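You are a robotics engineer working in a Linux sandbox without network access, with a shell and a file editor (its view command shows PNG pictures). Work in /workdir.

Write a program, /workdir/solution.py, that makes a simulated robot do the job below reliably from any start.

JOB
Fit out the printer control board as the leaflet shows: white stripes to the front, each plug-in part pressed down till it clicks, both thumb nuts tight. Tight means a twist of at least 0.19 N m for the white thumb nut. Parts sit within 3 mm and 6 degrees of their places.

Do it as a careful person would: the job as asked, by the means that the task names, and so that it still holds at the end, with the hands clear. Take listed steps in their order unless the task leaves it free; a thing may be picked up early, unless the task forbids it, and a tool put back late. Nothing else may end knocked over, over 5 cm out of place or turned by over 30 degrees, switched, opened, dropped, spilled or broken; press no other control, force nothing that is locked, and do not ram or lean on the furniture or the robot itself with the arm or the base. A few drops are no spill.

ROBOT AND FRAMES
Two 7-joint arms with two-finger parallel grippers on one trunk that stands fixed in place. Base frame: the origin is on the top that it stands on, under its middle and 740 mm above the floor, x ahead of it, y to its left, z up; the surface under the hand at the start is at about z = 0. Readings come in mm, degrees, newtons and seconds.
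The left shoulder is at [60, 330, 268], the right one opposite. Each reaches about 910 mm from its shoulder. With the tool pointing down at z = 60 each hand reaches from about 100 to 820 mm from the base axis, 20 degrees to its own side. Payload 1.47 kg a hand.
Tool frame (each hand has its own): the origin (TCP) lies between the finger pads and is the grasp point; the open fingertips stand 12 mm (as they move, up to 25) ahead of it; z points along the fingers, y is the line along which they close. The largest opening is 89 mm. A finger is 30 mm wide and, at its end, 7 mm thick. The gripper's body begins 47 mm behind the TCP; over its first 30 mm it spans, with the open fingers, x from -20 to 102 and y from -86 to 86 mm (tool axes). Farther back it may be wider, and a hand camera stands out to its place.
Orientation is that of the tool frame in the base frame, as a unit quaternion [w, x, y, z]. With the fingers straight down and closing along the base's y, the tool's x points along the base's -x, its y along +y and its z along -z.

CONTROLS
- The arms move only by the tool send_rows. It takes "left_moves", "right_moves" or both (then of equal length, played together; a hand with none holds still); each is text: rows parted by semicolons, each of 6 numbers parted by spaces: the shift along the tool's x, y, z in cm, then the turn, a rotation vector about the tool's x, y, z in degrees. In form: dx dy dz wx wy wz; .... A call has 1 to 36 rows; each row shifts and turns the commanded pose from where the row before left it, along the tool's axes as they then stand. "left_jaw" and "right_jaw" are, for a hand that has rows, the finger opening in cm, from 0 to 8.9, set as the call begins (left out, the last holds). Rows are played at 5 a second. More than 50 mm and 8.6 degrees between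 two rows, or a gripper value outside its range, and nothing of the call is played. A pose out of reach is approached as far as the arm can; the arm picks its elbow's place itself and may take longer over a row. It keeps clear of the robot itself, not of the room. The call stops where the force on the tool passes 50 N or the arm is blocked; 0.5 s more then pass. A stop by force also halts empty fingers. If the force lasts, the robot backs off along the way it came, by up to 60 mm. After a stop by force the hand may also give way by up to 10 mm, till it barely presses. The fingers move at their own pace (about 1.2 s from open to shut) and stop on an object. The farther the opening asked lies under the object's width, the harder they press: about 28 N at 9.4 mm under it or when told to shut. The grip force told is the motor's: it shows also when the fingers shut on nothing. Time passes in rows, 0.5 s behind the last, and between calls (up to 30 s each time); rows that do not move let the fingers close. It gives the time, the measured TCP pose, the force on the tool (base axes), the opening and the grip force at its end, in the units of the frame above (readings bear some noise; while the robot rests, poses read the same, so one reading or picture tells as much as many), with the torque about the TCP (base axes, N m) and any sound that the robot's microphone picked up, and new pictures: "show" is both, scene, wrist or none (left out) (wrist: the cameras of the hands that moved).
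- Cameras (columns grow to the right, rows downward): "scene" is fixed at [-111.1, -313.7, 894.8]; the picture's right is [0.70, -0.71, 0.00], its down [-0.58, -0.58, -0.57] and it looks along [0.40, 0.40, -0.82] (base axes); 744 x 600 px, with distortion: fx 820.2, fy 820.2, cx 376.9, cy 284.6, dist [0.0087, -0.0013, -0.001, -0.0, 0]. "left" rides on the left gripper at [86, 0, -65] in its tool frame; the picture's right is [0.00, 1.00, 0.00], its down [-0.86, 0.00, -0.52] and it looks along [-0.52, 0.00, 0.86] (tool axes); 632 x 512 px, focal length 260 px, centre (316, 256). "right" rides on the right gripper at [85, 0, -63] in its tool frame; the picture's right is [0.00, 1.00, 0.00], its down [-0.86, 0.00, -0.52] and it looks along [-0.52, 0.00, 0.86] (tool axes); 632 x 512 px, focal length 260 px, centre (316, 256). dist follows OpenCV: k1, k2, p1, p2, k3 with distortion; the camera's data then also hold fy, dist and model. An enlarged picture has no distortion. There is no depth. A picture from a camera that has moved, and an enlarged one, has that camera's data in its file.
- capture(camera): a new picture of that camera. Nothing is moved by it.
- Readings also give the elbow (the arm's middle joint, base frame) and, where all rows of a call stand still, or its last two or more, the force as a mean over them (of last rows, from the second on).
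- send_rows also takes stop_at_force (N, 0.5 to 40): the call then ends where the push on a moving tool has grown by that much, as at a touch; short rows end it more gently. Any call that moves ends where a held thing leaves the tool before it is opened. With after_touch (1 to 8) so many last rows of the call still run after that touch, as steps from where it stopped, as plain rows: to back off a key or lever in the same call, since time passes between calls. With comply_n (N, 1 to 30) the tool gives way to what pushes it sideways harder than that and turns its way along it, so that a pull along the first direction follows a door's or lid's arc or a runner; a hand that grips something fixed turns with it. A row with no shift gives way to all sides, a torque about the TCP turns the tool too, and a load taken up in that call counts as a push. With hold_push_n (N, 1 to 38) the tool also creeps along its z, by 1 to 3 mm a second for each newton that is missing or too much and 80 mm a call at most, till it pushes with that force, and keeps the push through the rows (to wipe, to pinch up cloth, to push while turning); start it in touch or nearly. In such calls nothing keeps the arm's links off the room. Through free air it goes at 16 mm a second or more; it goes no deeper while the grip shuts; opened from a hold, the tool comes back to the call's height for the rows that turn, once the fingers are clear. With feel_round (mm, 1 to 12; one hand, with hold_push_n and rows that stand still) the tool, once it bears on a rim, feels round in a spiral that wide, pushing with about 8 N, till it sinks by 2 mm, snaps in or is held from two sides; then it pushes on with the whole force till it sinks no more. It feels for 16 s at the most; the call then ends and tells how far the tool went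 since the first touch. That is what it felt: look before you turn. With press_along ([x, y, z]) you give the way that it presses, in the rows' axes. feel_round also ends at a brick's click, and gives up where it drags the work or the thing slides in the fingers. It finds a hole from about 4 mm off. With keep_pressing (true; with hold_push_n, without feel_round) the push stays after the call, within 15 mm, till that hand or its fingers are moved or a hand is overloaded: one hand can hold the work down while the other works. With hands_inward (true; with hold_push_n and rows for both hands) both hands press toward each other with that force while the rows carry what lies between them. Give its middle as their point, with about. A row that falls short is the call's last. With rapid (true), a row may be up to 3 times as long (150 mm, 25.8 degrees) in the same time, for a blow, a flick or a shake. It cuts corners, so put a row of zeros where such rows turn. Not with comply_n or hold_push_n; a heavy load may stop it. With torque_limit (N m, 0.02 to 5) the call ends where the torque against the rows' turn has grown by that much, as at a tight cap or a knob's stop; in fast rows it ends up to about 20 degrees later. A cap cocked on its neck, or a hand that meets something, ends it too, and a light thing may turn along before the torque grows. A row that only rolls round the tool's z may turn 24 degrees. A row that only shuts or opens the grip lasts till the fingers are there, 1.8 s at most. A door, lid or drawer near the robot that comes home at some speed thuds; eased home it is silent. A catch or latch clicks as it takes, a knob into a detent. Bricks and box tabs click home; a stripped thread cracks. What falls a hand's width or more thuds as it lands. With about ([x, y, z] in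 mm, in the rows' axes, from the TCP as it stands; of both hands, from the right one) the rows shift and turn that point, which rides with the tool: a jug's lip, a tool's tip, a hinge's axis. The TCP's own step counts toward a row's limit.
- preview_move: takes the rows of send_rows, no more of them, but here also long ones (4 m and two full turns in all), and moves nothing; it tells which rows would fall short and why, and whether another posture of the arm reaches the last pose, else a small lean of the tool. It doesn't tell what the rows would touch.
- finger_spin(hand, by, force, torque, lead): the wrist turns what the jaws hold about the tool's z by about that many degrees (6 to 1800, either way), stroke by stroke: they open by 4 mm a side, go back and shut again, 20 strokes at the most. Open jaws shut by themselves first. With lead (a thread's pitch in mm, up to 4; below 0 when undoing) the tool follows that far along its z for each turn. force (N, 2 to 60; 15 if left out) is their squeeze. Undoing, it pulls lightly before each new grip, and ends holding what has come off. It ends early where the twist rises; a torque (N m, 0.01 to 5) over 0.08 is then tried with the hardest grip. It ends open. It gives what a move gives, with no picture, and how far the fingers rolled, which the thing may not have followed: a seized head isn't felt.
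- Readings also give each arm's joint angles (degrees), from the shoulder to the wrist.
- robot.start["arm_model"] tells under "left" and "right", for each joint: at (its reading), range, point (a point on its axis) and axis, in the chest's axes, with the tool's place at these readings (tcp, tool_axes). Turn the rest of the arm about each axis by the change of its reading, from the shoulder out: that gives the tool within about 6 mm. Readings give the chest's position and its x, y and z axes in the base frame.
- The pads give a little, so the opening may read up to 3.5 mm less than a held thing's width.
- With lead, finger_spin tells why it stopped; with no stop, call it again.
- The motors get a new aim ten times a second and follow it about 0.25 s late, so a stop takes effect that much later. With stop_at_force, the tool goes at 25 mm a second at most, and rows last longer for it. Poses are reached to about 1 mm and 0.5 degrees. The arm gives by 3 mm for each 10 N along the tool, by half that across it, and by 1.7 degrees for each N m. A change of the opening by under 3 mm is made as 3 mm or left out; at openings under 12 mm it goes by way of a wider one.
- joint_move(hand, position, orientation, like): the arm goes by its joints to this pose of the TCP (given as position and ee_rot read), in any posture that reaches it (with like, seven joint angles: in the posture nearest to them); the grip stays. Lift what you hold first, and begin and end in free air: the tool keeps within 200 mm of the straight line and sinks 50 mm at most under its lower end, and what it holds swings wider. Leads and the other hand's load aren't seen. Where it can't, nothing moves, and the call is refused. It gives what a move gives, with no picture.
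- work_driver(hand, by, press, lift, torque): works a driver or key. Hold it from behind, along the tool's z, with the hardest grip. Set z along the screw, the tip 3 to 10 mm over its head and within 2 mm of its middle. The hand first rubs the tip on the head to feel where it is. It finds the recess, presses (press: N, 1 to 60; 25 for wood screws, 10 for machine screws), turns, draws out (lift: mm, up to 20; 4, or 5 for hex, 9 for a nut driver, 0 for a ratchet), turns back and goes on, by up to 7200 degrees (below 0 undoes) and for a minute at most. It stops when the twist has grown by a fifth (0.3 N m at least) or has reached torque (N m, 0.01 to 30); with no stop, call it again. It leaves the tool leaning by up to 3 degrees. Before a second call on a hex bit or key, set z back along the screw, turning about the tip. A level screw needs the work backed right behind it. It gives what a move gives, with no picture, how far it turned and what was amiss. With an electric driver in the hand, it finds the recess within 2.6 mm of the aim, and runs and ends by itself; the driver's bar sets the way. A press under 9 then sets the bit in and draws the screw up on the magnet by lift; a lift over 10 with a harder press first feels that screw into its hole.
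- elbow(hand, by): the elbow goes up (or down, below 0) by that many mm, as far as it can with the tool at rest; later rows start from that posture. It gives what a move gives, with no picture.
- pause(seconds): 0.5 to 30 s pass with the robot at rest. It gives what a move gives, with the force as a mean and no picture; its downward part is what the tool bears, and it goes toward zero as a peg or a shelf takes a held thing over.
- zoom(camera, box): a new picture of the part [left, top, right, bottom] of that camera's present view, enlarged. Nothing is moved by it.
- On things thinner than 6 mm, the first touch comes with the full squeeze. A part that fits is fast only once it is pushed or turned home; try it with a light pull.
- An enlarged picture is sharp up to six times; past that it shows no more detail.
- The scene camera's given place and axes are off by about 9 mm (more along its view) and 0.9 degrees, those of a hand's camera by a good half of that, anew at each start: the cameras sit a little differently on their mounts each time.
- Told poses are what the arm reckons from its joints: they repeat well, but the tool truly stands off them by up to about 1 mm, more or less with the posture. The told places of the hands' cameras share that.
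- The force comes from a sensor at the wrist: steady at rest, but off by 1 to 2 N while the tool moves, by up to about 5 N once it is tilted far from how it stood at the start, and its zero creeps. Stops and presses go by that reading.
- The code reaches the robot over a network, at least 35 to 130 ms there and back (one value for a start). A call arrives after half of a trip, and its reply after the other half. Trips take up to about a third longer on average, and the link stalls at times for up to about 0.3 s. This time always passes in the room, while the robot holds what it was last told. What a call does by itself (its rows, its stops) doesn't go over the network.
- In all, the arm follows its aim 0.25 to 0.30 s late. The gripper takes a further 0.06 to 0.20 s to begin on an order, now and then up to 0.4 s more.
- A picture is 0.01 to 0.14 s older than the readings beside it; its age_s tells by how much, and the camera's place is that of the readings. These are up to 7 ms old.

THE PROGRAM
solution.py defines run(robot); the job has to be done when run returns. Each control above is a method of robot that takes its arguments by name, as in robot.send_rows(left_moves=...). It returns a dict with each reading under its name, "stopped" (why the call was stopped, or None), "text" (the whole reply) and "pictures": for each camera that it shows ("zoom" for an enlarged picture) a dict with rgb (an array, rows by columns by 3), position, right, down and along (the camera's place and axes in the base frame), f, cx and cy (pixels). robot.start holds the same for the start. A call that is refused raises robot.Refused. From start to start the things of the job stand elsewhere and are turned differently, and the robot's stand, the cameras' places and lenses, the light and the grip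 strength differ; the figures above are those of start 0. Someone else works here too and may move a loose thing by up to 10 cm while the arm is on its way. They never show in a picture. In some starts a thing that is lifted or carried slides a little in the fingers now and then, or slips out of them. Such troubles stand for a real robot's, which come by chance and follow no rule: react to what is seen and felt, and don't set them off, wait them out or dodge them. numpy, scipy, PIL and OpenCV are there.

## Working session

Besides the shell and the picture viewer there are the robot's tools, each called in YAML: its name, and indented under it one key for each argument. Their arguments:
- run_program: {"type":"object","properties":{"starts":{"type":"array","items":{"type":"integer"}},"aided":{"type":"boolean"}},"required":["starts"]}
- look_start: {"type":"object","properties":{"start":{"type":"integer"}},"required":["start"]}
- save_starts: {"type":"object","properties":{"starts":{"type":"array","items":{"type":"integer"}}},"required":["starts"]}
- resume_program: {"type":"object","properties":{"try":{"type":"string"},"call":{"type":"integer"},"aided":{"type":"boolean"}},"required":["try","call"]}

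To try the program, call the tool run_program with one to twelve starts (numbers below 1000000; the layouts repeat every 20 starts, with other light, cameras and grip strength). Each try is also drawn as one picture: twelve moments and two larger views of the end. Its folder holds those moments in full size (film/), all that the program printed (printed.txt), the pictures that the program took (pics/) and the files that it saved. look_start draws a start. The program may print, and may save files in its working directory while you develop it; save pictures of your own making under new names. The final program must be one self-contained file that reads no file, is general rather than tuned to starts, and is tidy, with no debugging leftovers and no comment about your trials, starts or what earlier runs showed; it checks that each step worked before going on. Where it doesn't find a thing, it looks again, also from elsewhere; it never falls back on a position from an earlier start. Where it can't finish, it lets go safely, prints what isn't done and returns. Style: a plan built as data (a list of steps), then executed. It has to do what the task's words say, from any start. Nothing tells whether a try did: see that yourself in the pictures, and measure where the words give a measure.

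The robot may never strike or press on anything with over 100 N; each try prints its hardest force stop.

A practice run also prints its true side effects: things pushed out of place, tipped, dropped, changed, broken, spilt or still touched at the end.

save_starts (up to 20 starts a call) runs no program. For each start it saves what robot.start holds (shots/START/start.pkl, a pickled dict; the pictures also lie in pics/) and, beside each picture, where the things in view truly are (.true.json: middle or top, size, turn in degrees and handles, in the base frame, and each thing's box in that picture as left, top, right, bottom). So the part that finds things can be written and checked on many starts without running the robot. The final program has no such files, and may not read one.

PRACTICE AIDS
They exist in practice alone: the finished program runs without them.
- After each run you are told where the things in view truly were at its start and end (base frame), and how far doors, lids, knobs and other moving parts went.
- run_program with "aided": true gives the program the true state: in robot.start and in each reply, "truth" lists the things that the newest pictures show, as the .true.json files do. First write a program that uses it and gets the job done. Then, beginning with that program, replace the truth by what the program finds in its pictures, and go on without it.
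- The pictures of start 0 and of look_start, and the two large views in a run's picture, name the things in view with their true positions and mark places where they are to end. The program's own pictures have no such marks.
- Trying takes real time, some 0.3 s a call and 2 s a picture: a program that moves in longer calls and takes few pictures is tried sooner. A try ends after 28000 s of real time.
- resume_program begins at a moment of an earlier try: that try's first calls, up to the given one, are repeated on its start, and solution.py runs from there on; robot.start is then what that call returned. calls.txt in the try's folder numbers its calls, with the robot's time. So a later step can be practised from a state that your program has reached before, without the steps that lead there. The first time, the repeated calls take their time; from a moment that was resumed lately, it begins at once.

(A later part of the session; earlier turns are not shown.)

View /workdir/view/a.png

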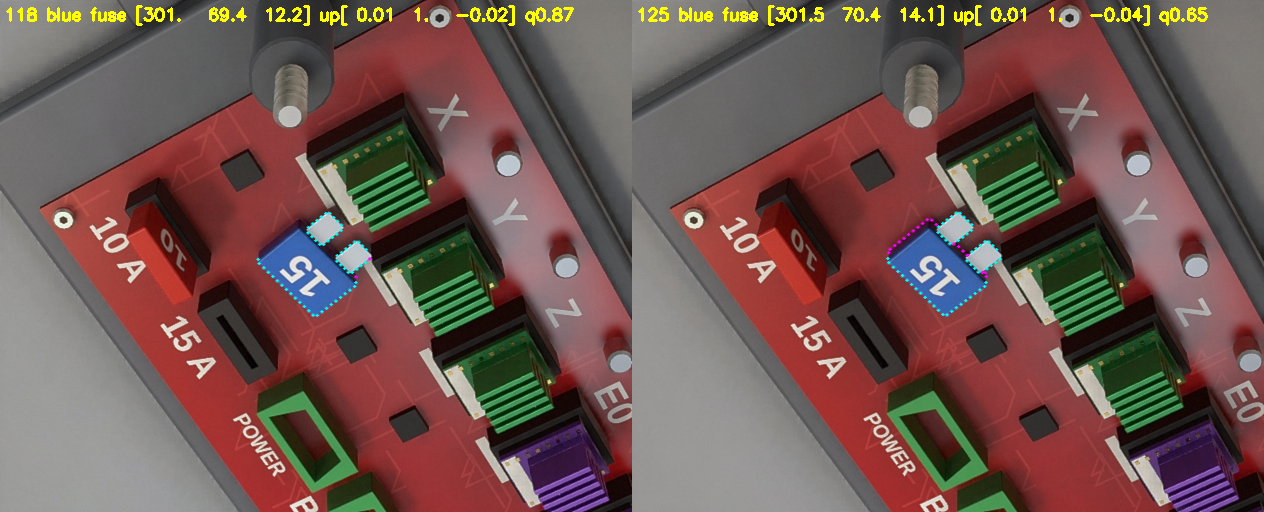

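```bash
cd /workdir; wc -l dev/src/*.py; cat dev/src/00_head.py dev/src/10_solids.py dev/src/30_catalogue.py
```

```text
   110 dev/src/00_head.py
    96 dev/src/10_solids.py
   181 dev/src/20_vision.py
   160 dev/src/30_catalogue.py
   180 dev/src/40_room.py
   209 dev/src/45_recognise.py
   342 dev/src/50_arms.py
   300 dev/src/60_lookout.py
    93 dev/src/70_grips.py
   259 dev/src/75_hands.py
   213 dev/src/80_fitting.py
    38 dev/src/90_plan.py
  2181 total
"""Fits out the printer control board in the order of its leaflet.

Lengths are in mm, angles in degrees, and poses are 4 x 4 matrices. The board and its parts have x to the
right, y to the back and z up, with a part's origin at the middle of its lowest face.
"""
import functools
import itertools
import re
from collections import namedtuple
from dataclasses import dataclass, field

import cv2
import numpy as np
from scipy import ndimage
from scipy.sparse.csgraph import dijkstra
from scipy.spatial import ConvexHull, cKDTree
from scipy.spatial.transform import Rotation

HANDS = ("left", "right")
X, Y, Z = np.eye(3)


class Trouble(Exception):
    """A step did not work."""


# ---------------------------------------------------------------- poses

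def unit(v):
    v = np.asarray(v, float)
    return v / np.maximum(np.linalg.norm(v, axis=-1, keepdims=True), 1e-12)


def frame(axes=np.eye(3), origin=(0, 0, 0)):
    pose = np.eye(4)
    pose[:3, :3], pose[:3, 3] = axes, origin
    return pose


def square_frame(axes, origin):
    """A frame from its three axes, given with rounding errors."""
    return frame(Rotation.from_matrix(np.transpose(axes)).as_matrix(), origin)


def shift(*by):
    return frame(origin=np.ravel(by))


def twist(v):
    """A shift v[:3] and a rotation vector v[3:]."""
    return frame(cv2.Rodrigues(np.radians(np.asarray(v[3:], float)))[0], v[:3])


def turn(axis, angle):
    return twist(np.r_[0, 0, 0, unit(axis) * angle])


def inverse(pose):
    return frame(pose[:3, :3].T, -pose[:3, :3].T @ pose[:3, 3])


def carry(pose, points):
    return np.asarray(points, float) @ pose[:3, :3].T + pose[:3, 3]


def about(point, move):
    """The same move, with its turn about a point."""
    return shift(point) @ move @ shift(-np.asarray(point, float))


def difference(a, b):
    """The twist that leads from a to b, in a's axes."""
    step = inverse(a) @ b
    return np.r_[step[:3, 3], Rotation.from_matrix(step[:3, :3]).as_rotvec(degrees=True)]


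def apart(a, b):
    step = difference(a, b)
    return np.linalg.norm(step[:3]), np.linalg.norm(step[3:])


def between(a, b, count):
    """Evenly spaced poses on the straight way from a to b, with b as the last."""
    step = difference(a, b)
    return [a @ twist(step * (i + 1) / count) for i in range(count)]


def heading(v):
    return np.degrees(np.arctan2(v[1], v[0]))


def angle_between(a, b):
    return np.degrees(np.arccos(np.clip(unit(a) @ unit(b), -1, 1)))


def aligning(a, b):
    """The shortest turn that takes direction a to direction b."""
    axis = np.cross(a, b)
    if np.linalg.norm(axis) < 1e-9:
        axis = np.cross(a, Y if abs(unit(a)[1]) < 0.9 else X)
    return turn(axis, angle_between(a, b))


def tool_frame(along, camera_side, origin=(0, 0, 0)):
    along, side = unit(along), unit(camera_side)
    return frame(np.c_[side, np.cross(along, side), along], origin)


DOWN = tool_frame(-Z, -X)


# ---------------------------------------------------------------- shapes

# "pale" stands for steel and for the sides of white things, which may show darker or brighter than the table.
PAINTS = {
    "green": (50, 145, 65), "purple": (100, 40, 135), "red": (205, 38, 32), "blue": (42, 95, 185),
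    "navy": (28, 58, 125), "orange": (215, 105, 30), "gold": (160, 125, 55), "brass": (160, 125, 55),
    "pcb": (145, 35, 40), "black": (34, 34, 34), "slate": (70, 72, 76), "white": (215, 208, 192),
    "pale": (140, 138, 134), "table": (120, 120, 120), "shade": (12, 12, 12),
}
PAINT = {name: index for index, name in enumerate(PAINTS)}

Solid = namedtuple("Solid", "corners paint bevel traced")


def prism(outline, z0, z1, paint, bevel=0.0, traced=True):
    """A convex prism on an anticlockwise outline. The edges of a traced solid are sought in pictures."""
    outline = np.asarray(outline, float)
    rings = [np.c_[outline, np.full(len(outline), z)] for z in (z0, z1)]
    return Solid(np.concatenate(rings), PAINT[paint], bevel, traced)


def box(x, y, width, depth, z0, z1, paint, bevel=0.0, traced=True):
    outline = np.array([(-1, -1), (1, -1), (1, 1), (-1, 1)]) * (width / 2, depth / 2) + (x, y)
    return prism(outline, z0, z1, paint, bevel, traced)


def disc(x, y, diameter, z0, z1, paint, bevel=0.0, traced=True, sides=20):
    angles = np.arange(sides) * 2 * np.pi / sides
    return prism(np.c_[np.cos(angles), np.sin(angles)] * diameter / 2 + (x, y), z0, z1, paint, bevel, traced)


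def wedge(x, y, front, back, depth, z0, z1, paint, bevel=0.0, traced=True):
    outline = np.array([(-front, -depth), (front, -depth), (back, depth), (-back, depth)]) / 2 + (x, y)
    return prism(outline, z0, z1, paint, bevel, traced)


def rounded(width, depth, radius, steps=4):
    angles = np.linspace(0, np.pi / 2, steps)
    arc = np.c_[np.cos(angles), np.sin(angles)] * radius + (width / 2 - radius, depth / 2 - radius)
    half = np.r_[arc, arc[::-1] * (-1, 1)]
    return np.r_[half, -half]


def moved(pose, solid, **changes):
    return solid._replace(corners=carry(pose, solid.corners), **changes)


class Shape:
    """A union of convex solids, with their planes and edges."""

    def __init__(self, solids):
        self.solids = list(solids)
        self.corners = np.concatenate([s.corners for s in self.solids])
        self.low, self.high = self.corners.min(0), self.corners.max(0)
        self.middle = (self.low + self.high) / 2
        self.radius = np.linalg.norm(self.corners - self.middle, axis=1).max()
        self.paints = np.array([s.paint for s in self.solids])
        planes, edges, self.first_planes = [], [], []
        for index, solid in enumerate(self.solids):
            foot, top = np.split(solid.corners, 2)
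            count, up = len(foot), unit(top[0] - foot[0])
            sides = unit(np.cross(np.roll(foot, -1, 0) - foot, up))
            ups = np.tile(up, (count, 1))
            self.first_planes.append(sum(map(len, planes)))
            planes.append(np.c_[np.r_[sides, [up, -up]], np.r_[(sides * foot).sum(1), up @ top[0], -up @ foot[0]]])
            for group in ((foot, np.roll(foot, -1, 0), sides, -ups), (top, np.roll(top, -1, 0), sides, ups),
                          (foot, top, sides, np.roll(sides, 1, 0))):
                edges.append(np.c_[np.hstack(group), np.tile((index, solid.bevel, solid.traced), (count, 1))])
        self.planes, edges = np.concatenate(planes), np.concatenate(edges)
        edges = edges[edges[:, 14] > 0]
        self.start, self.end, self.face, self.other_face = np.split(edges[:, :12], 4, axis=1)
        self.owner, self.bevel = edges[:, 12].astype(int), edges[:, 13]

    def cast(self, eye, rays, grow=0.0):
        """The depth at which each ray enters the shape (inf: never), and the solid it enters."""
        slope = (self.planes[:, :3] @ rays.T).astype(np.float32)
        slope[np.abs(slope) < 1e-9] = 1e-9
        depth = (self.planes[:, 3] + grow - self.planes[:, :3] @ eye).astype(np.float32)[:, None] / slope
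        entry = np.maximum.reduceat(np.where(slope < 0, depth, -np.inf), self.first_planes)
        leave = np.minimum.reduceat(np.where(slope > 0, depth, np.inf), self.first_planes)
        entry[(entry >= leave) | (entry <= 0)] = np.inf
        return entry.min(0), entry.argmin(0)

    def distance(self, points):
        """A lower bound on the distance of each point from the shape; below zero inside."""
        batches = np.array_split(points, len(points) // 2000 + 1)
        return np.concatenate([np.maximum.reduceat(self.planes[:, :3] @ batch.T - self.planes[:, 3:], self.first_planes).min(0)
                               for batch in batches])

    def edge_points(self, edges, shares, outward):
        """Points on edges, set on the bevel where its surface faces outward."""
        a, b = self.face[edges], self.other_face[edges]
        sharp = self.start[edges] + shares[:, None] * (self.end - self.start)[edges]
        return sharp + self.bevel[edges, None] * (outward - (a + b) / (1 + (a * b).sum(1))[:, None])



# ---------------------------------------------------------------- the kit and the fingers

PCB_TOP, SOCKET_TOP, POST_TOP, BRIDGE_TOP, STUD_TOP = 12.4, 20.7, 45.7, 50.5, 62.7
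DRIVER_SOCKETS = {name: (28 * (i - 2), 20) for i, name in enumerate(("X", "Y", "Z", "E0", "E1"))}
FUSE_SOCKETS = {"10 A": (-63, -27), "15 A": (-34, -27)}
TERMINAL_SOCKETS = {"POWER": (-3, -27), "BED": (24, -27)}
RADIO_SOCKET = (60, -27)
STUDS = {"left stud": (-90, 20), "right stud": (90, 20)}
FRONT_FACE = frame(np.c_[X, Z, -Y])


def pin_socket(x, y, width, depth, rows_apart, slot, stripe, stripe_y):
    slots = [box(x + side * rows_apart / 2, y, 1.7, slot, SOCKET_TOP, SOCKET_TOP + 0.02, "shade") for side in (-1, 1)]
    return [box(x, y, width, depth, PCB_TOP, SOCKET_TOP, "black", 0.3), *slots,
            box(x, y + stripe_y, stripe, 2.67, PCB_TOP, PCB_TOP + 0.02, "white")]


def board_shape():
    solids = [box(0, 0, 203.4, 111.5, 0, 10.4, "slate", 1), box(0, 0, 160, 100, 10.4, PCB_TOP, "pcb")]
    for x, y in DRIVER_SOCKETS.values():
        solids += pin_socket(x, y, 17.9, 23.4, 12.7, 19.2, 14.2, -14.3)
    solids += pin_socket(*RADIO_SOCKET, 25.55, 28.4, 20.32, 24.3, 24.2, -18.3)
    for x, y in FUSE_SOCKETS.values():
        solids += [box(x, y, 21.5, 8, PCB_TOP, SOCKET_TOP, "black", 0.3),
                   box(x, y, 15.25, 1.72, SOCKET_TOP, SOCKET_TOP + 0.02, "shade")]
    for (x, y), width in zip(TERMINAL_SOCKETS.values(), (25.5, 15.4)):
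        solids.append(box(x, y, width, 12.45, PCB_TOP, SOCKET_TOP + 0.1, "green", 0.3))
    for x, y in STUDS.values():
        solids += [disc(x, y, 15.9, 10.4, POST_TOP, "slate", 0.5), disc(x, y, 6, POST_TOP, STUD_TOP, "pale", 0.5, sides=12),
                   box(np.sign(x) * 111, 0, 20, 22, 0, 5, "slate", traced=False)]
    solids += [box(x, -6.5, 6.93, 6.93, PCB_TOP, PCB_TOP + 1.7, "black") for x in (-66.5, -41.5, -16.5, 8.5)]
    solids += [disc(x, 44, 5.6, PCB_TOP, PCB_TOP + 6, "pale", traced=False, sides=8) for x in (-42, -14, 14, 42)]
    return Shape(solids)


def headers(rows_apart, pins):
    solids = []
    for x in (-rows_apart / 2, rows_apart / 2):
        solids.append(box(x, 0, 2.56, 2.54 * pins, 6, 8.5, "black", 0.26))
        solids += [box(x, 2.54 * (i - (pins - 1) / 2), 0.87, 0.87, 0, 6, "gold") for i in range(pins)]
    return solids


def driver_shape(paint):
    return Shape(headers(12.7, 8) + [box(0, 0, 15.3, 20.2, 8.5, 10.1, paint, 0.2),
                                     box(0, 2.23, 10.3, 13.3, 10.1, 22.4, paint),
                                     box(0, -8.17, 14.5, 3.3, 10.1, 10.13, "white")])


def radio_shape():
    return Shape(headers(20.32, 10) + [box(0, 0, 22.8, 25.3, 8.5, 10.1, "navy", 0.2),
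                                       box(0, 2.5, 15.9, 17.9, 10.1, 14.2, "navy", traced=False),
                                       box(0, 2.5, 15.7, 17.7, 14.2, 14.3, "pale"),
                                       box(0, -10.7, 22.2, 3.4, 10.1, 10.13, "white")])


def fuse_shape(paint):
    return Shape([box(0, 0, 19, 5.2, 6.4, 18.95, paint, 0.65)] + [box(x, 0, 5, 0.9, 0, 6.4, "pale") for x in (-4.7, 4.7)])


def terminal_shape(width):
    poles = round(width / 5.5)
    solids = [box(0, 0, width, 12.45, 8.2, 23.1, "green", 0.6), wedge(0, 0, width - 1.7, width - 6.2, 7.7, 0, 8.2, "green", 0.6)]
    for x in 5.08 * (np.arange(poles) - (poles - 1) / 2):
        solids += [disc(x, 0, 3.6, 23.1, 23.3, "pale", traced=False, sides=8), box(x, -6.23, 3.4, 0.02, 11.8, 17, "black")]
    return Shape(solids)


def bridge_shape():
    fans = [prism(rounded(39.8, 39.8, 2.7) + (x, 0), 4.8, 14.8, "black", 0.3) for x in (-24, 24)]
    holes = [disc(x, 0, 7.35, 4.8, 4.82, "table", sides=12) for x in (-90, 90)]
    return Shape([prism(rounded(202, 44, 9.7), 0, 4.8, "orange", 0.3)] + fans + holes)


def nut_shape():
    lobe = [(11.6, -3.2), (13.8, -0.57), (13.8, 0.57), (11.6, 3.2)]
    solids = [disc(0, 0, 17.8, 0, 4.8, "pale", sides=12), disc(0, 0, 10.45, 14.55, 14.8, "brass", sides=16),
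              disc(0, 0, 6.7, 14.8, 14.82, "black", traced=False, sides=12),
              disc(0, 0, 6.7, -0.02, 0, "black", traced=False, sides=12)]
    for z0, z1, paint in ((4.8, 14.5, "pale"), (14.5, 14.55, "white")):
        solids.append(disc(0, 0, 24, z0, z1, paint, traced=False, sides=12))
        solids += [moved(turn(Z, angle), prism(lobe, z0, z1, paint)) for angle in range(15, 360, 30)]
    return Shape(solids)


def holder_shape():
    return Shape([box(0, 0, 148, 40, 0, 10.45, "pale"), box(0, 0, 148, 40, 10.45, 10.5, "white")])


@dataclass(eq=False)
class Kind:
    """A kind of thing. Heights are on its own z.

    colours: those by which it is spotted.
    period: the turn after which it is the same. twins: turns after which it only looks much the same.
    head: the places (x, z) for the fingertips of the hand that fits it, best first.
    waist: the height up to which the hand that picks it up may cover it, so that its head stays free.
    depth: how far it goes into or onto its seat.
    """
    name: str
    shape: Shape
    colours: str
    period: int = 360
    head: tuple = ()
    waist: float = 0.0
    depth: float = 0.0
    twins: tuple = ()


BOARD = Kind("board", board_shape(), "red")
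GREEN_DRIVER = Kind("green driver", driver_shape("green"), "green", 360, ((0, 13),), 10.5, 6, (180,))
PURPLE_DRIVER = Kind("purple driver", driver_shape("purple"), "purple", 360, ((0, 13),), 10.5, 6, (180,))
RED_FUSE = Kind("red fuse", fuse_shape("red"), "red", 180, ((0, 13),), 10.5, 6.4)
BLUE_FUSE = Kind("blue fuse", fuse_shape("blue"), "blue", 180, ((0, 13),), 10.5, 6.4)
WIDE_BLOCK = Kind("wide terminal block", terminal_shape(22), "green", 360, ((0, 15.5),), 13, 8.2, (180,))
NARROW_BLOCK = Kind("narrow terminal block", terminal_shape(11.9), "green", 360, ((3.5, 15.5),), 13, 8.2, (90, 180, 270))
RADIO = Kind("radio module", radio_shape(), "blue white", 360, ((0, 7.2), (0, 11)), 8.5, 6, (180,))
BRIDGE = Kind("fan bridge", bridge_shape(), "orange", 180, ((0, 6.5), (0, 9.5), (-22, 6.5), (22, 6.5)), 0, STUD_TOP - POST_TOP)
NUT = Kind("thumb nut", nut_shape(), "white", 30, ((0, 6.5), (0, 9)), 4, 5.2)
HOLDER = Kind("plug holder", holder_shape(), "white", 180)
KINDS = (GREEN_DRIVER, PURPLE_DRIVER, RED_FUSE, BLUE_FUSE, WIDE_BLOCK, NARROW_BLOCK, RADIO, BRIDGE, NUT, HOLDER)

FINGER_HALF_WIDTH, WIDEST = 15.5, 88.0


def tip_reach(opening):
    """How far the fingertips stand ahead of the TCP."""
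    return np.sqrt(55 ** 2 - (min(opening, WIDEST) / 2 - 9) ** 2) - 29.6


def both_fingers(opening):
    """Each finger's frame in the tool's: its origin at the tip, on the pad, and y outward."""
    return [turn(Z, side) @ shift(0, opening / 2, tip_reach(opening)) for side in (0, 180)]


@functools.lru_cache(64)
def fingers_shape(opening):
    layers = (prism(rounded(30, 40, 3) + (0, 21.3), 0, 2, "black"), prism(rounded(32, 42, 5) + (0, 20.8), 2, 6.9, "black", 0.3),
              box(0, 37.5, 16, 50, 6.9, 13.85, "black", 0.3), box(0, 60, 30, 56, 1, 28, "black", traced=False))
    return Shape(moved(finger @ inverse(FRONT_FACE), layer) for finger in both_fingers(opening) for layer in layers)


def finger_balls(opening):
    """Small balls (x, y, z, radius) that trace the skin of both fingers."""
    skin = [*itertools.product(np.linspace(-14.5, 14.5, 7), (1, 6), (-1, -5, -10, -17, -26)),
            *itertools.product((-7, 0, 7), (10, 13), (-9, -14, -20, -27))]
    points = np.concatenate([carry(finger, skin) for finger in both_fingers(opening)])
    return np.c_[points, np.ones(len(points))]


def hand_balls(opening):
    """Balls that cover the hand behind its fingers."""
    half, tip = opening / 2, tip_reach(opening)
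    sides = [(0, half + 10, tip - 42, 17), (0, half + 29, tip - 62, 16), (0, half / 2 + 35, -68, 20),
             (0, 28, -65, 28), (0, 22, -100, 36)]
    middle = [(0, 0, -65, 28), (0, 0, -135, 48), (0, 0, -175, 45), (-46, 0, -97, 26), (92, 0, -75, 26),
              (66, 0, -103, 20), (0, 0, -215, 50), (0, 0, -260, 55)]
    return np.r_[sides, np.multiply(sides, (1, -1, 1, 1)), middle]
```

```bash
cd /workdir; cat dev/src/70_grips.py dev/src/75_hands.py
```

```text
# ---------------------------------------------------------------- grips

Grip = namedtuple("Grip", "tool width contact")
PAD = np.float32([(-15, -30), (15, -30), (15, 0), (-15, 0)])


def grip_on(kind, along, camera_side, tip):
    """The tool's pose in the thing's frame, with the fingertips level with tip and centred on what lies between them."""
    axes, spans = tool_frame(along, camera_side, tip), []
    for solid in kind.shape.solids:
        corners = carry(inverse(axes), solid.corners)
        outline = cv2.convexHull(np.float32(corners[:, ::2]))
        if cv2.intersectConvexConvex(outline, PAD * np.float32((1.045, 1)) + np.float32((0, 0.7)))[0] > 0.2:
            spans.append((corners[:, 1].min(), corners[:, 1].max(), cv2.intersectConvexConvex(outline, PAD - np.float32((0, 1.2)))[0]))
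    low, high, area = np.transpose(spans or [(0, 0, 0)])
    width = high.max() - low.min()
    contact = min(area[low < low.min() + 0.3].sum(), area[high > high.max() - 0.3].sum())
    return Grip(axes @ shift(0, (low.min() + high.max()) / 2, -tip_reach(width)), width, contact)


@functools.cache
def head_grips(kind):
    """Grips from above, closing front to back: those in which a part is fitted."""
    return [grip_on(kind, -Z, carry(turn(Z, bearing), X), (x, 0, z))
            for x, z in kind.head for bearing in range(0, 360, min(kind.period, 180))]


@functools.cache
def foot_grips(kind):
    """Grips from the side or from below that leave the head free for the other hand."""
    grips = []
    for side, slope in itertools.product((X, -X, Y, -Y), range(0, 91 * bool(kind.waist), 15)):
        lean = turn(np.cross(Z, side), slope)
        along, camera_side = carry(lean, -side), carry(lean, -Z)
        reach = kind.shape.corners @ side
        for depth in [*(reach.min() + np.array([-3, 0.4, 1.2, 2.5, 4.5, 7, 10])), -FINGER_HALF_WIDTH]:
            grips.append(grip_on(kind, along, camera_side, side * depth + Z * kind.waist + camera_side * FINGER_HALF_WIDTH))
    return [grip for grip in grips if grip.contact > 10 and grip.width < WIDEST - 12]


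def proper_grips(kind):
    return head_grips(kind) + foot_grips(kind)


def shifting_grips(thing, random):
    """A medley of grips, to take a thing to where it can be gripped better. The more askew, the less one counts on it."""
    kind, up, grips = thing.kind, thing.pose[2, :3], []
    axes = [axis for axis in (X, -X, Y, -Y, Z, -Z) if abs(axis @ up) < 0.7]
    for askew in np.repeat((0, 1), 700):
        axis = axes[random.integers(len(axes))]
        yaw, tilt, lean, height = random.uniform(-1, 1, 4) * random.random(4) * (60, 25, 75, 9)
        closing = carry(turn(up, askew * yaw) @ turn(np.cross(up, axis), askew * tilt), axis)
        along = carry(turn(closing, lean), unit(closing * (closing @ up) - up))
        camera_side = np.cross(closing, along)
        tip = kind.shape.middle + unit(np.cross(closing, up)) * random.uniform(-1.15, 1.15) * kind.shape.radius
        lowest = tip @ up - FINGER_HALF_WIDTH * abs(camera_side @ up) - 18 * abs(closing @ up)
        grip = grip_on(kind, along, camera_side, tip + up * ((kind.shape.corners @ up).min() + 1.3 + abs(height) - lowest))
        if grip.contact > 4 and grip.width < WIDEST - 12:
            grips.append(grip._replace(contact=min(grip.contact, 100) / (1 + angle_between(axis, closing) / 5)))
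    return grips


def grips_from_above(thing, grips):
    """Those of the grips in which the hand comes from about above, with its fingers clear of the table."""
    return [grip for grip in grips if angle_between((thing.pose @ grip.tool)[:3, 2], -Z) < 62
            and carry(thing.pose @ grip.tool, finger_balls(grip.width)[:, :3])[:, 2].min() > 1.2]


def held(kind, grip, seen):
    """The thing in the tool's frame, once the pads have squared it up. Before that, it was seen at a pose there."""
    load = Thing(kind, inverse(grip.tool))
    load.pose = shift((carry(seen, kind.shape.middle) - load.middle) * (1, 0, 1)) @ load.pose
    return load


def finger_room(room, tool, width, gap, without):
    """How far the fingers stay from other things as they come in with a gap on each side, and close."""
    way_in = np.array([tool @ shift(0, 0, -back) for back in (0, 12, 25)])
    balls = np.r_[placed_balls(way_in, finger_balls(width + 2 * gap)), placed_balls(tool[None], finger_balls(width))]
    return room.finger_clearance(balls, without)


def free_head_grips(giver):
    """The grips in which the other hand could take the giver's load by its head."""
    kind, fingers, grips = giver.load.kind, fingers_shape(giver.opening), []
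    for grip, raised in itertools.product(head_grips(kind), (0, 1.5)):
        tool = giver.load.pose @ grip.tool @ shift(0, 0, -raised)
        points = np.concatenate([carry(tool, finger_balls(grip.width + wider)[:, :3]) for wider in (0, 7, 14)])
        if angle_between(tool[:3, 2], Z) > 75 and tool[0, 2] > -0.3 and fingers.distance(points).min() > 1.8:
            grips.append(grip._replace(tool=grip.tool @ shift(0, 0, -raised)))
    return [grip for grip in grips if apart(grip.tool, grips[0].tool)[0] < 0.5]


# ---------------------------------------------------------------- picking up, passing on and putting down

HOVER = 60
Pick = namedtuple("Pick", "approach grip gap")


class Hands:
    """Picks things up, passes them from hand to hand and puts them down."""

    def __init__(self, rig, lookout):
        self.rig, self.lookout, self.room = rig, lookout, rig.room
        self.misses = 0

    def plan_pick(self, thing, grips, arms, from_here=False):
        """The best of the grips for which there is room, or None. After misses it also tries others."""
        options, grips = [], grips_from_above(thing, grips)
        for rank, grip in enumerate(grips):
            tool = thing.pose @ grip.tool
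            if from_here and apart(arms[0].pose, tool)[1] > 35:
                continue
            for gap in (6, 3):
                if finger_room(self.room, tool, grip.width, gap, [thing]) > (1 if from_here else 1.5):
                    cost = angle_between(tool[:3, 2], -Z) / 20 + 40 / grip.contact + 6 / gap + rank / len(grips) / 2
                    options.append((cost + min(self.misses, 2) * self.rig.random.random(), tool, grip, gap))
                    break
        options.sort(key=lambda option: option[0])
        plan = None
        for first in range(0, len(options), 12):
            costs, tools, fitting, gaps = zip(*options[first:first + 12])
            if plan and (from_here or plan.approach.cost < costs[0] + 5):
                break
            strokes = [[tool @ shift(0, 0, -HOVER), tool] for tool in tools]
            opening = max(grip.width for grip in fitting) + (10 if from_here else 16)
            best = self.rig.best_approach(arms, strokes, costs, opening, 1 if from_here else 14)
            if best and not (plan and plan.approach.cost < best.cost):
                plan = Pick(best, fitting[best.choice], gaps[best.choice])
        return plan

    def pick(self, thing, grips):
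        """Takes the thing in one of these grips. False if there is no room for any."""
        rig, kind, name = self.rig, thing.kind, thing.kind.name
        plan = self.plan_pick(thing, grips, rig.arms)
        if not plan:
            return False
        arm = plan.approach.arm
        rig.get_to(plan.approach, plan.grip.width + 2 * plan.gap)
        arm.shunned.append(arm.joints)
        seen = self.lookout.scan(arm, thing.middle, 60, lambda other: other is thing or other.quality < SURE, kind)
        if thing not in seen:
            thing.quality, self.room.last_seen[kind] = 0, thing.middle
        plan = thing.quality and thing.kind is kind and self.plan_pick(thing, grips, [arm], from_here=True)
        if not plan:
            raise Trouble(f"the {name} does not lie where and as it did")
        (above, tool), grip = plan.approach.poses, plan.grip
        log("pick", arm.name, difference(np.eye(4), grip.tool), np.round(grip[1:], 1), plan.gap)
        rig.glide(arm, above, tool @ shift(0, 0, -22), opening=grip.width + 2 * plan.gap)
        stopped = rig.glide(arm, tool, pace=4, stop_at_force=7)["stopped"]
        if apart(arm.pose, tool)[0] > (1.3 if stopped else 2):
            raise Trouble(f"the fingers met something on their way to the {name}")
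        arm.shunned.pop()
        rig.set_jaws(arm, 0)
        log(" closed", arm.opening, arm.force, difference(tool, arm.pose))
        if abs(arm.opening - grip.width) > 2:
            rig.set_jaws(arm, grip.width + 2 * plan.gap)
            raise Trouble(f"the fingers did not get a proper hold of the {name}")
        self.room.things.remove(thing)
        arm.load = held(kind, grip, inverse(arm.pose) @ thing.pose)
        rig.glide(arm, above, pace=12)
        self.lookout.find_load(arm)
        return True

    def pick_up(self, kind, count):
        """Picks up a thing of this kind by its head or its foot. Where there is no room for that, it makes some."""
        things, grips = self.lookout.find(kind, count), proper_grips(kind)
        thing = things[0]
        if self.misses % 4 == 3:
            self.misses += 1
            if self.shift_away(thing):
                return
        if self.pick(thing, grips):
            return
        for arm in itertools.islice(self.lookout.circle(thing.middle), 5 if self.misses % 2 else 2):
            self.lookout.scan(arm, thing.middle, 80, lambda other: True, kind)
            if thing not in self.lookout.loose(kind) or self.pick(thing, grips):
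                return
        if not (self.shift_away(thing) or any(self.pick(other, grips) for other in things[1:])
                or any(map(self.shift_away, self.room.neighbours(thing)))):
            if thing.is_doubtful() or self.misses % 4 == 2:
                self.lookout.find(kind, len(things) + 1)
            raise Trouble(f"there is no room for the fingers at the {kind.name}")

    def shift_away(self, thing):
        """Takes the thing in any grip at all, or drags it to more room, which suits flat ones. False if neither can be done."""
        ways = [lambda: self.pick(thing, shifting_grips(thing, self.rig.random)), lambda: self.drag(thing)]
        return any(way() for way in (reversed(ways) if thing.kind in (BRIDGE, RED_FUSE, BLUE_FUSE) else ways))

    def handiness(self, hands):
        """How handy it is to have a hand (a set of balls) at each of some places: clear of all, and near the middle."""
        gaps = np.minimum(self.room.clearance(hands, floor=-100).min(-1), gap_between(hands, self.rig.stand) - 45)
        return np.minimum(gaps, 30) / 5 - np.linalg.norm(hands[..., :2].mean(-2) - (290, 0), axis=-1) / 100

    def free_shifts(self, thing, grips):
        """The shifts along which a thing can slide over the table to more room for these grips, best first."""
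        corners = carry(thing.pose, thing.kind.shape.corners)
        hull = corners[ConvexHull(corners[:, :2]).vertices]
        rim = np.linspace(hull, np.roll(hull, 1, 0), int(thing.kind.shape.radius / 8) + 1).reshape(-1, 3) * (1, 1, 0) + Z * 4
        shifts = np.array([[turn(Z, bearing)[:, 0] * length for length in range(0, 130, 6)] for bearing in range(0, 360, 20)])

        def gaps(balls):
            return self.room.clearance(balls + shifts[:, :, None], [thing], floor=-100).min(2)

        gains, usable = np.full(shifts.shape[:2], -99.0), grips_from_above(thing, grips)
        for grip in usable[::len(usable) // 5 + 1]:
            fingers, hand = (placed_balls((thing.pose @ grip.tool)[None], balls(grip.width + 12))[0] for balls in (finger_balls, hand_balls))
            gains = np.maximum(gains, np.minimum(gaps(fingers[::2]), 8) / 2 + self.handiness(hand + shifts[:, :, None]))
        gains -= np.linalg.norm(shifts, axis=2) / 80 + gains[0, 0]
        way = gaps(as_balls(rim))
        gains[np.minimum.accumulate(way, axis=1) < min(way[0, 0], 3) - 0.5] = 0
        return [shifts[index, gains[index].argmax(), :3] for index in np.argsort(-gains.max(1)) if gains[index].max() > 0.3]

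    def drag(self, thing):
        """Presses on the thing with the shut fingertips and slides it to a handier place. False if it cannot."""
        rig, start, heights = self.rig, thing.pose, carry(thing.pose, thing.kind.shape.corners)[:, 2]
        top, balls, grips, tools = np.r_[thing.middle[:2], heights.max()], finger_balls(0), proper_grips(thing.kind), []
        for lean, bearing, roll in itertools.product((0, 15, 30, 42), range(0, 360, 45), range(0, 360, 90)):
            tool = turn(Z, bearing) @ turn(Y, lean) @ turn(Z, roll) @ DOWN
            skin = carry(tool, balls[:, :3])
            tools.append((lean / 20, shift(top + Z - skin[skin[:, 2] < skin[:, 2].min() + 0.1].mean(0)) @ tool))

        def is_pickable(by):
            thing.pose = shift(by) @ start
            plan = self.plan_pick(thing, grips, rig.arms)
            thing.pose = start
            return bool(plan)

        shifts = self.free_shifts(thing, grips)[:5] if heights.min() < 3 else []
        for by in sorted(shifts, key=is_pickable, reverse=True):
            options = [(cost, [tool @ shift(0, 0, -HOVER), tool, shift(by) @ tool]) for cost, tool in tools if self.room.finger_clearance(
                placed_balls(np.array(between(tool, shift(by) @ tool, 6) + [tool]), balls), [thing]) > 1.5]
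            approach = options and rig.best_approach(rig.arms, [stroke for _, stroke in options], [cost for cost, _ in options], 0, 6)
            if approach:
                arm, tool = approach.arm, approach.poses[1]
                log("drag", arm.name, thing.middle, by, tool[:3, 2])
                rig.get_to(approach, 0)
                rig.glide(arm, shift(0, 0, 12) @ tool, pace=12, stop_at_force=6)
                free = arm.force
                rig.glide(arm, shift(0, 0, -4) @ tool, pace=2, stop_at_force=4)
                if abs(arm.pose[2, 3] - tool[2, 3]) < 3.5:
                    rig.glide(arm, shift(0, 0, (arm.force - free)[2] / 3 - 2) @ arm.aim)
                    log(" on it", arm.pose[:3, 3] - tool[:3, 3], arm.force)
                    rig.glide(arm, shift(by) @ arm.aim, pace=4, stop_at_force=15)
                    log(" dragged", arm.pose[:3, 3] - tool[:3, 3], arm.force)
                    thing.pose, thing.shots = shift((arm.pose - tool)[:3, 3] * (1, 1, 0)) @ start, ()
                rig.glide(arm, shift(0, 0, 12) @ arm.aim, shift(0, 0, 12) @ arm.aim @ shift(0, 0, -HOVER), pace=12)
                for arm in itertools.islice(self.lookout.circle(thing.middle), 1):
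                    self.lookout.scan(arm, thing.middle, 150, lambda other: other is thing, thing.kind)
                return True
        return False

    def free_places(self, radius):
        """Places (cost, x, y) in front of the robot where a thing of this radius would lie well clear of all else."""
        places = np.array([(x, y, 12, 0) for x in range(170, 461, 25) for y in range(-300, 301, 25)], float)
        free = self.room.clearance(places, floor=-100) - radius
        costs = -self.handiness(places[:, None] + (0, 0, 80, 70)) - np.minimum(free, 45) / 8
        return sorted((cost, x, y) for cost, (x, y), gap in zip(costs, places[:, :2], free) if gap > 12)

    def put_down(self, arm):
        """Lays the load on a free spot, turned so that it can be picked up well."""
        rig, load = self.rig, arm.load
        kind, back = load.kind, -load.pose[2, :3]
        up = max(rest_ups(kind), key=lambda up: up @ back)
        lying = aligning(up if angle_between(up, back) < 40 else back, Z) @ shift(-kind.shape.middle)
        hand = carry(lying @ inverse(load.pose), finger_balls(arm.opening)[:, :3])
        lying = shift(0, 0, 0.3 - min(carry(lying, kind.shape.corners)[:, 2].min(), hand[:, 2].min() - 1)) @ lying
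        places = self.free_places(min(kind.shape.radius, 30))[:24:2]
        poses = [(cost, shift(x, y, 0) @ turn(Z, yaw) @ lying) for cost, x, y in places for yaw in range(0, 360, 45)]
        poses = [(cost, pose) for cost, pose in poses
                 if self.room.clearance(as_balls(carry(pose, kind.shape.corners)), floor=-100).min() > 12]
        strokes = [[shift(0, 0, HOVER) @ pose @ inverse(load.pose), pose @ inverse(load.pose)] for _, pose in poses]
        ranked = poses and rig.approaches(arm, strokes, [cost for cost, _ in poses], other_body=rig.other(arm).column, seeds=6)
        if not ranked:
            raise Trouble(f"there is no free spot for the {kind.name}")
        handy = (approach for approach in ranked[:10]
                 if self.plan_pick(Thing(kind, poses[approach.choice][1]), proper_grips(kind), rig.arms))
        approach = next(handy, ranked[0])
        log("put down", arm.name, poses[approach.choice][1][:3, 3])
        rig.get_to(approach)
        rig.glide(arm, shift(0, 0, 18) @ approach.poses[1], pace=12)
        rig.glide(arm, shift(0, 0, -1.5) @ approach.poses[1], pace=2, stop_at_force=4)
        self.let_go(arm, Thing(kind, arm.pose @ load.pose, SURE - 0.1), 6)

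    def let_go(self, arm, thing, gap):
        arm.load = None
        self.room.things.append(thing)
        self.rig.set_jaws(arm, arm.opening + 2 * gap)
        self.rig.glide(arm, arm.aim @ shift(0, 0, -HOVER), pace=12)

    def plan_meeting(self, giver, grips):
        """Approaches for both arms to where they meet, low over the table and leaning away from each other."""
        rig, taker = self.rig, self.rig.other(giver)
        hold = inverse(giver.load.pose)
        middle = giver.load.kind.shape.middle
        to_giver = -hold[:3, 2]
        toward = unit(Z - to_giver)
        up = unit(Z + to_giver) if to_giver[2] > -0.9 else hold[:3, 0]
        up = unit(up - toward * (up @ toward))
        axes = frame(np.array([np.cross(toward, up), toward, up]))
        options = rig.random.uniform((180, -140, 80, -50, -25, -20), (400, 140, 135, 50, 10, 20), (300, 6))
        parts = [shift(x, y, z) @ turn(Z, 90 - 90 * taker.side + yaw) @ turn(X, tilt) @ turn(Y, roll) @ axes @ shift(-middle)
                 for x, y, z, yaw, tilt, roll in options]
        ground = options[:, :3] * (1, 1, 0) + Z * 5
        costs = (options[:, 2] / 45 - np.clip(self.lookout.board.distance(ground), 0, 70) / 20
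                 - np.clip(self.room.distance_to_things(ground), 0, 40) / 40)
        offers = rig.approaches(giver, [[part @ hold, part @ hold @ shift(0, 0, -45)] for part in parts], costs,
                                other_body=taker.column, seeds=6)[:120]

        def reaches(offers, body, seeds):
            strokes = [[parts[offer.choice] @ grip.tool @ shift(0, 0, -back) for back in (45, 0)]
                       for offer in offers for grip in grips]
            costs = np.repeat([offer.cost for offer in offers], len(grips))
            return rig.approaches(taker, strokes, costs, grips[0].width + 14, body, seeds) if strokes else []

        for rough in reaches(offers, giver.column, 6)[:10]:
            offer = offers[rough.choice // len(grips)]
            body = np.concatenate([giver.column] + [balls[0] for balls in giver.balls(offer.posture[None])[:3]])
            for reach in reaches([offer], body, 30):
                if reach.cost < rough.cost + 3:
                    return offer, reach
        raise Trouble("the hands find no place to meet")

    def pass_on(self, giver):
        """The other hand takes the load by its head."""
        rig, taker, kind = self.rig, self.rig.other(giver), giver.load.kind
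        grips = free_head_grips(giver)
        offer, reach = self.plan_meeting(giver, grips)
        log("meet", round(offer.cost, 1), offer.poses[0][:3, 3], offer.poses[0][:3, 2], round(reach.cost, 1), reach.choice)
        rig.get_to(offer)
        rig.set_jaws(taker, grips[reach.choice].width + 14)
        rig.travel(reach)
        part = self.lookout.find_load(giver, taker)[0]
        grip = min(free_head_grips(giver), key=lambda grip: apart(reach.poses[1], part @ grip.tool)[1], default=None)
        if not grip or apart(reach.poses[1], part @ grip.tool)[1] > 25:
            raise Trouble(f"the {kind.name} lies otherwise in the fingers than it seemed")
        tool = part @ grip.tool
        rig.glide(taker, tool @ shift(0, 0, -20))
        rig.glide(taker, tool, pace=4, stop_at_force=5)
        if apart(taker.pose, tool)[0] > 2.5:
            raise Trouble(f"the fingers met something on their way to the {kind.name}")
        rig.set_jaws(taker, 0)
        log(" closed", taker.opening, round(grip.width, 1), taker.force, giver.force, difference(tool, taker.pose))
        if abs(taker.opening - grip.width) > 2:
            rig.set_jaws(taker, grip.width + 14)
            raise Trouble(f"the fingers did not get a proper hold of the {kind.name}")
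        taker.load, giver.load = held(kind, grip, inverse(taker.pose) @ part), None
        rig.set_jaws(giver, giver.opening + 14)
        rig.glide(giver, giver.aim @ shift(0, 0, -45), pace=12)
        self.lookout.find_load(taker, giver)
```

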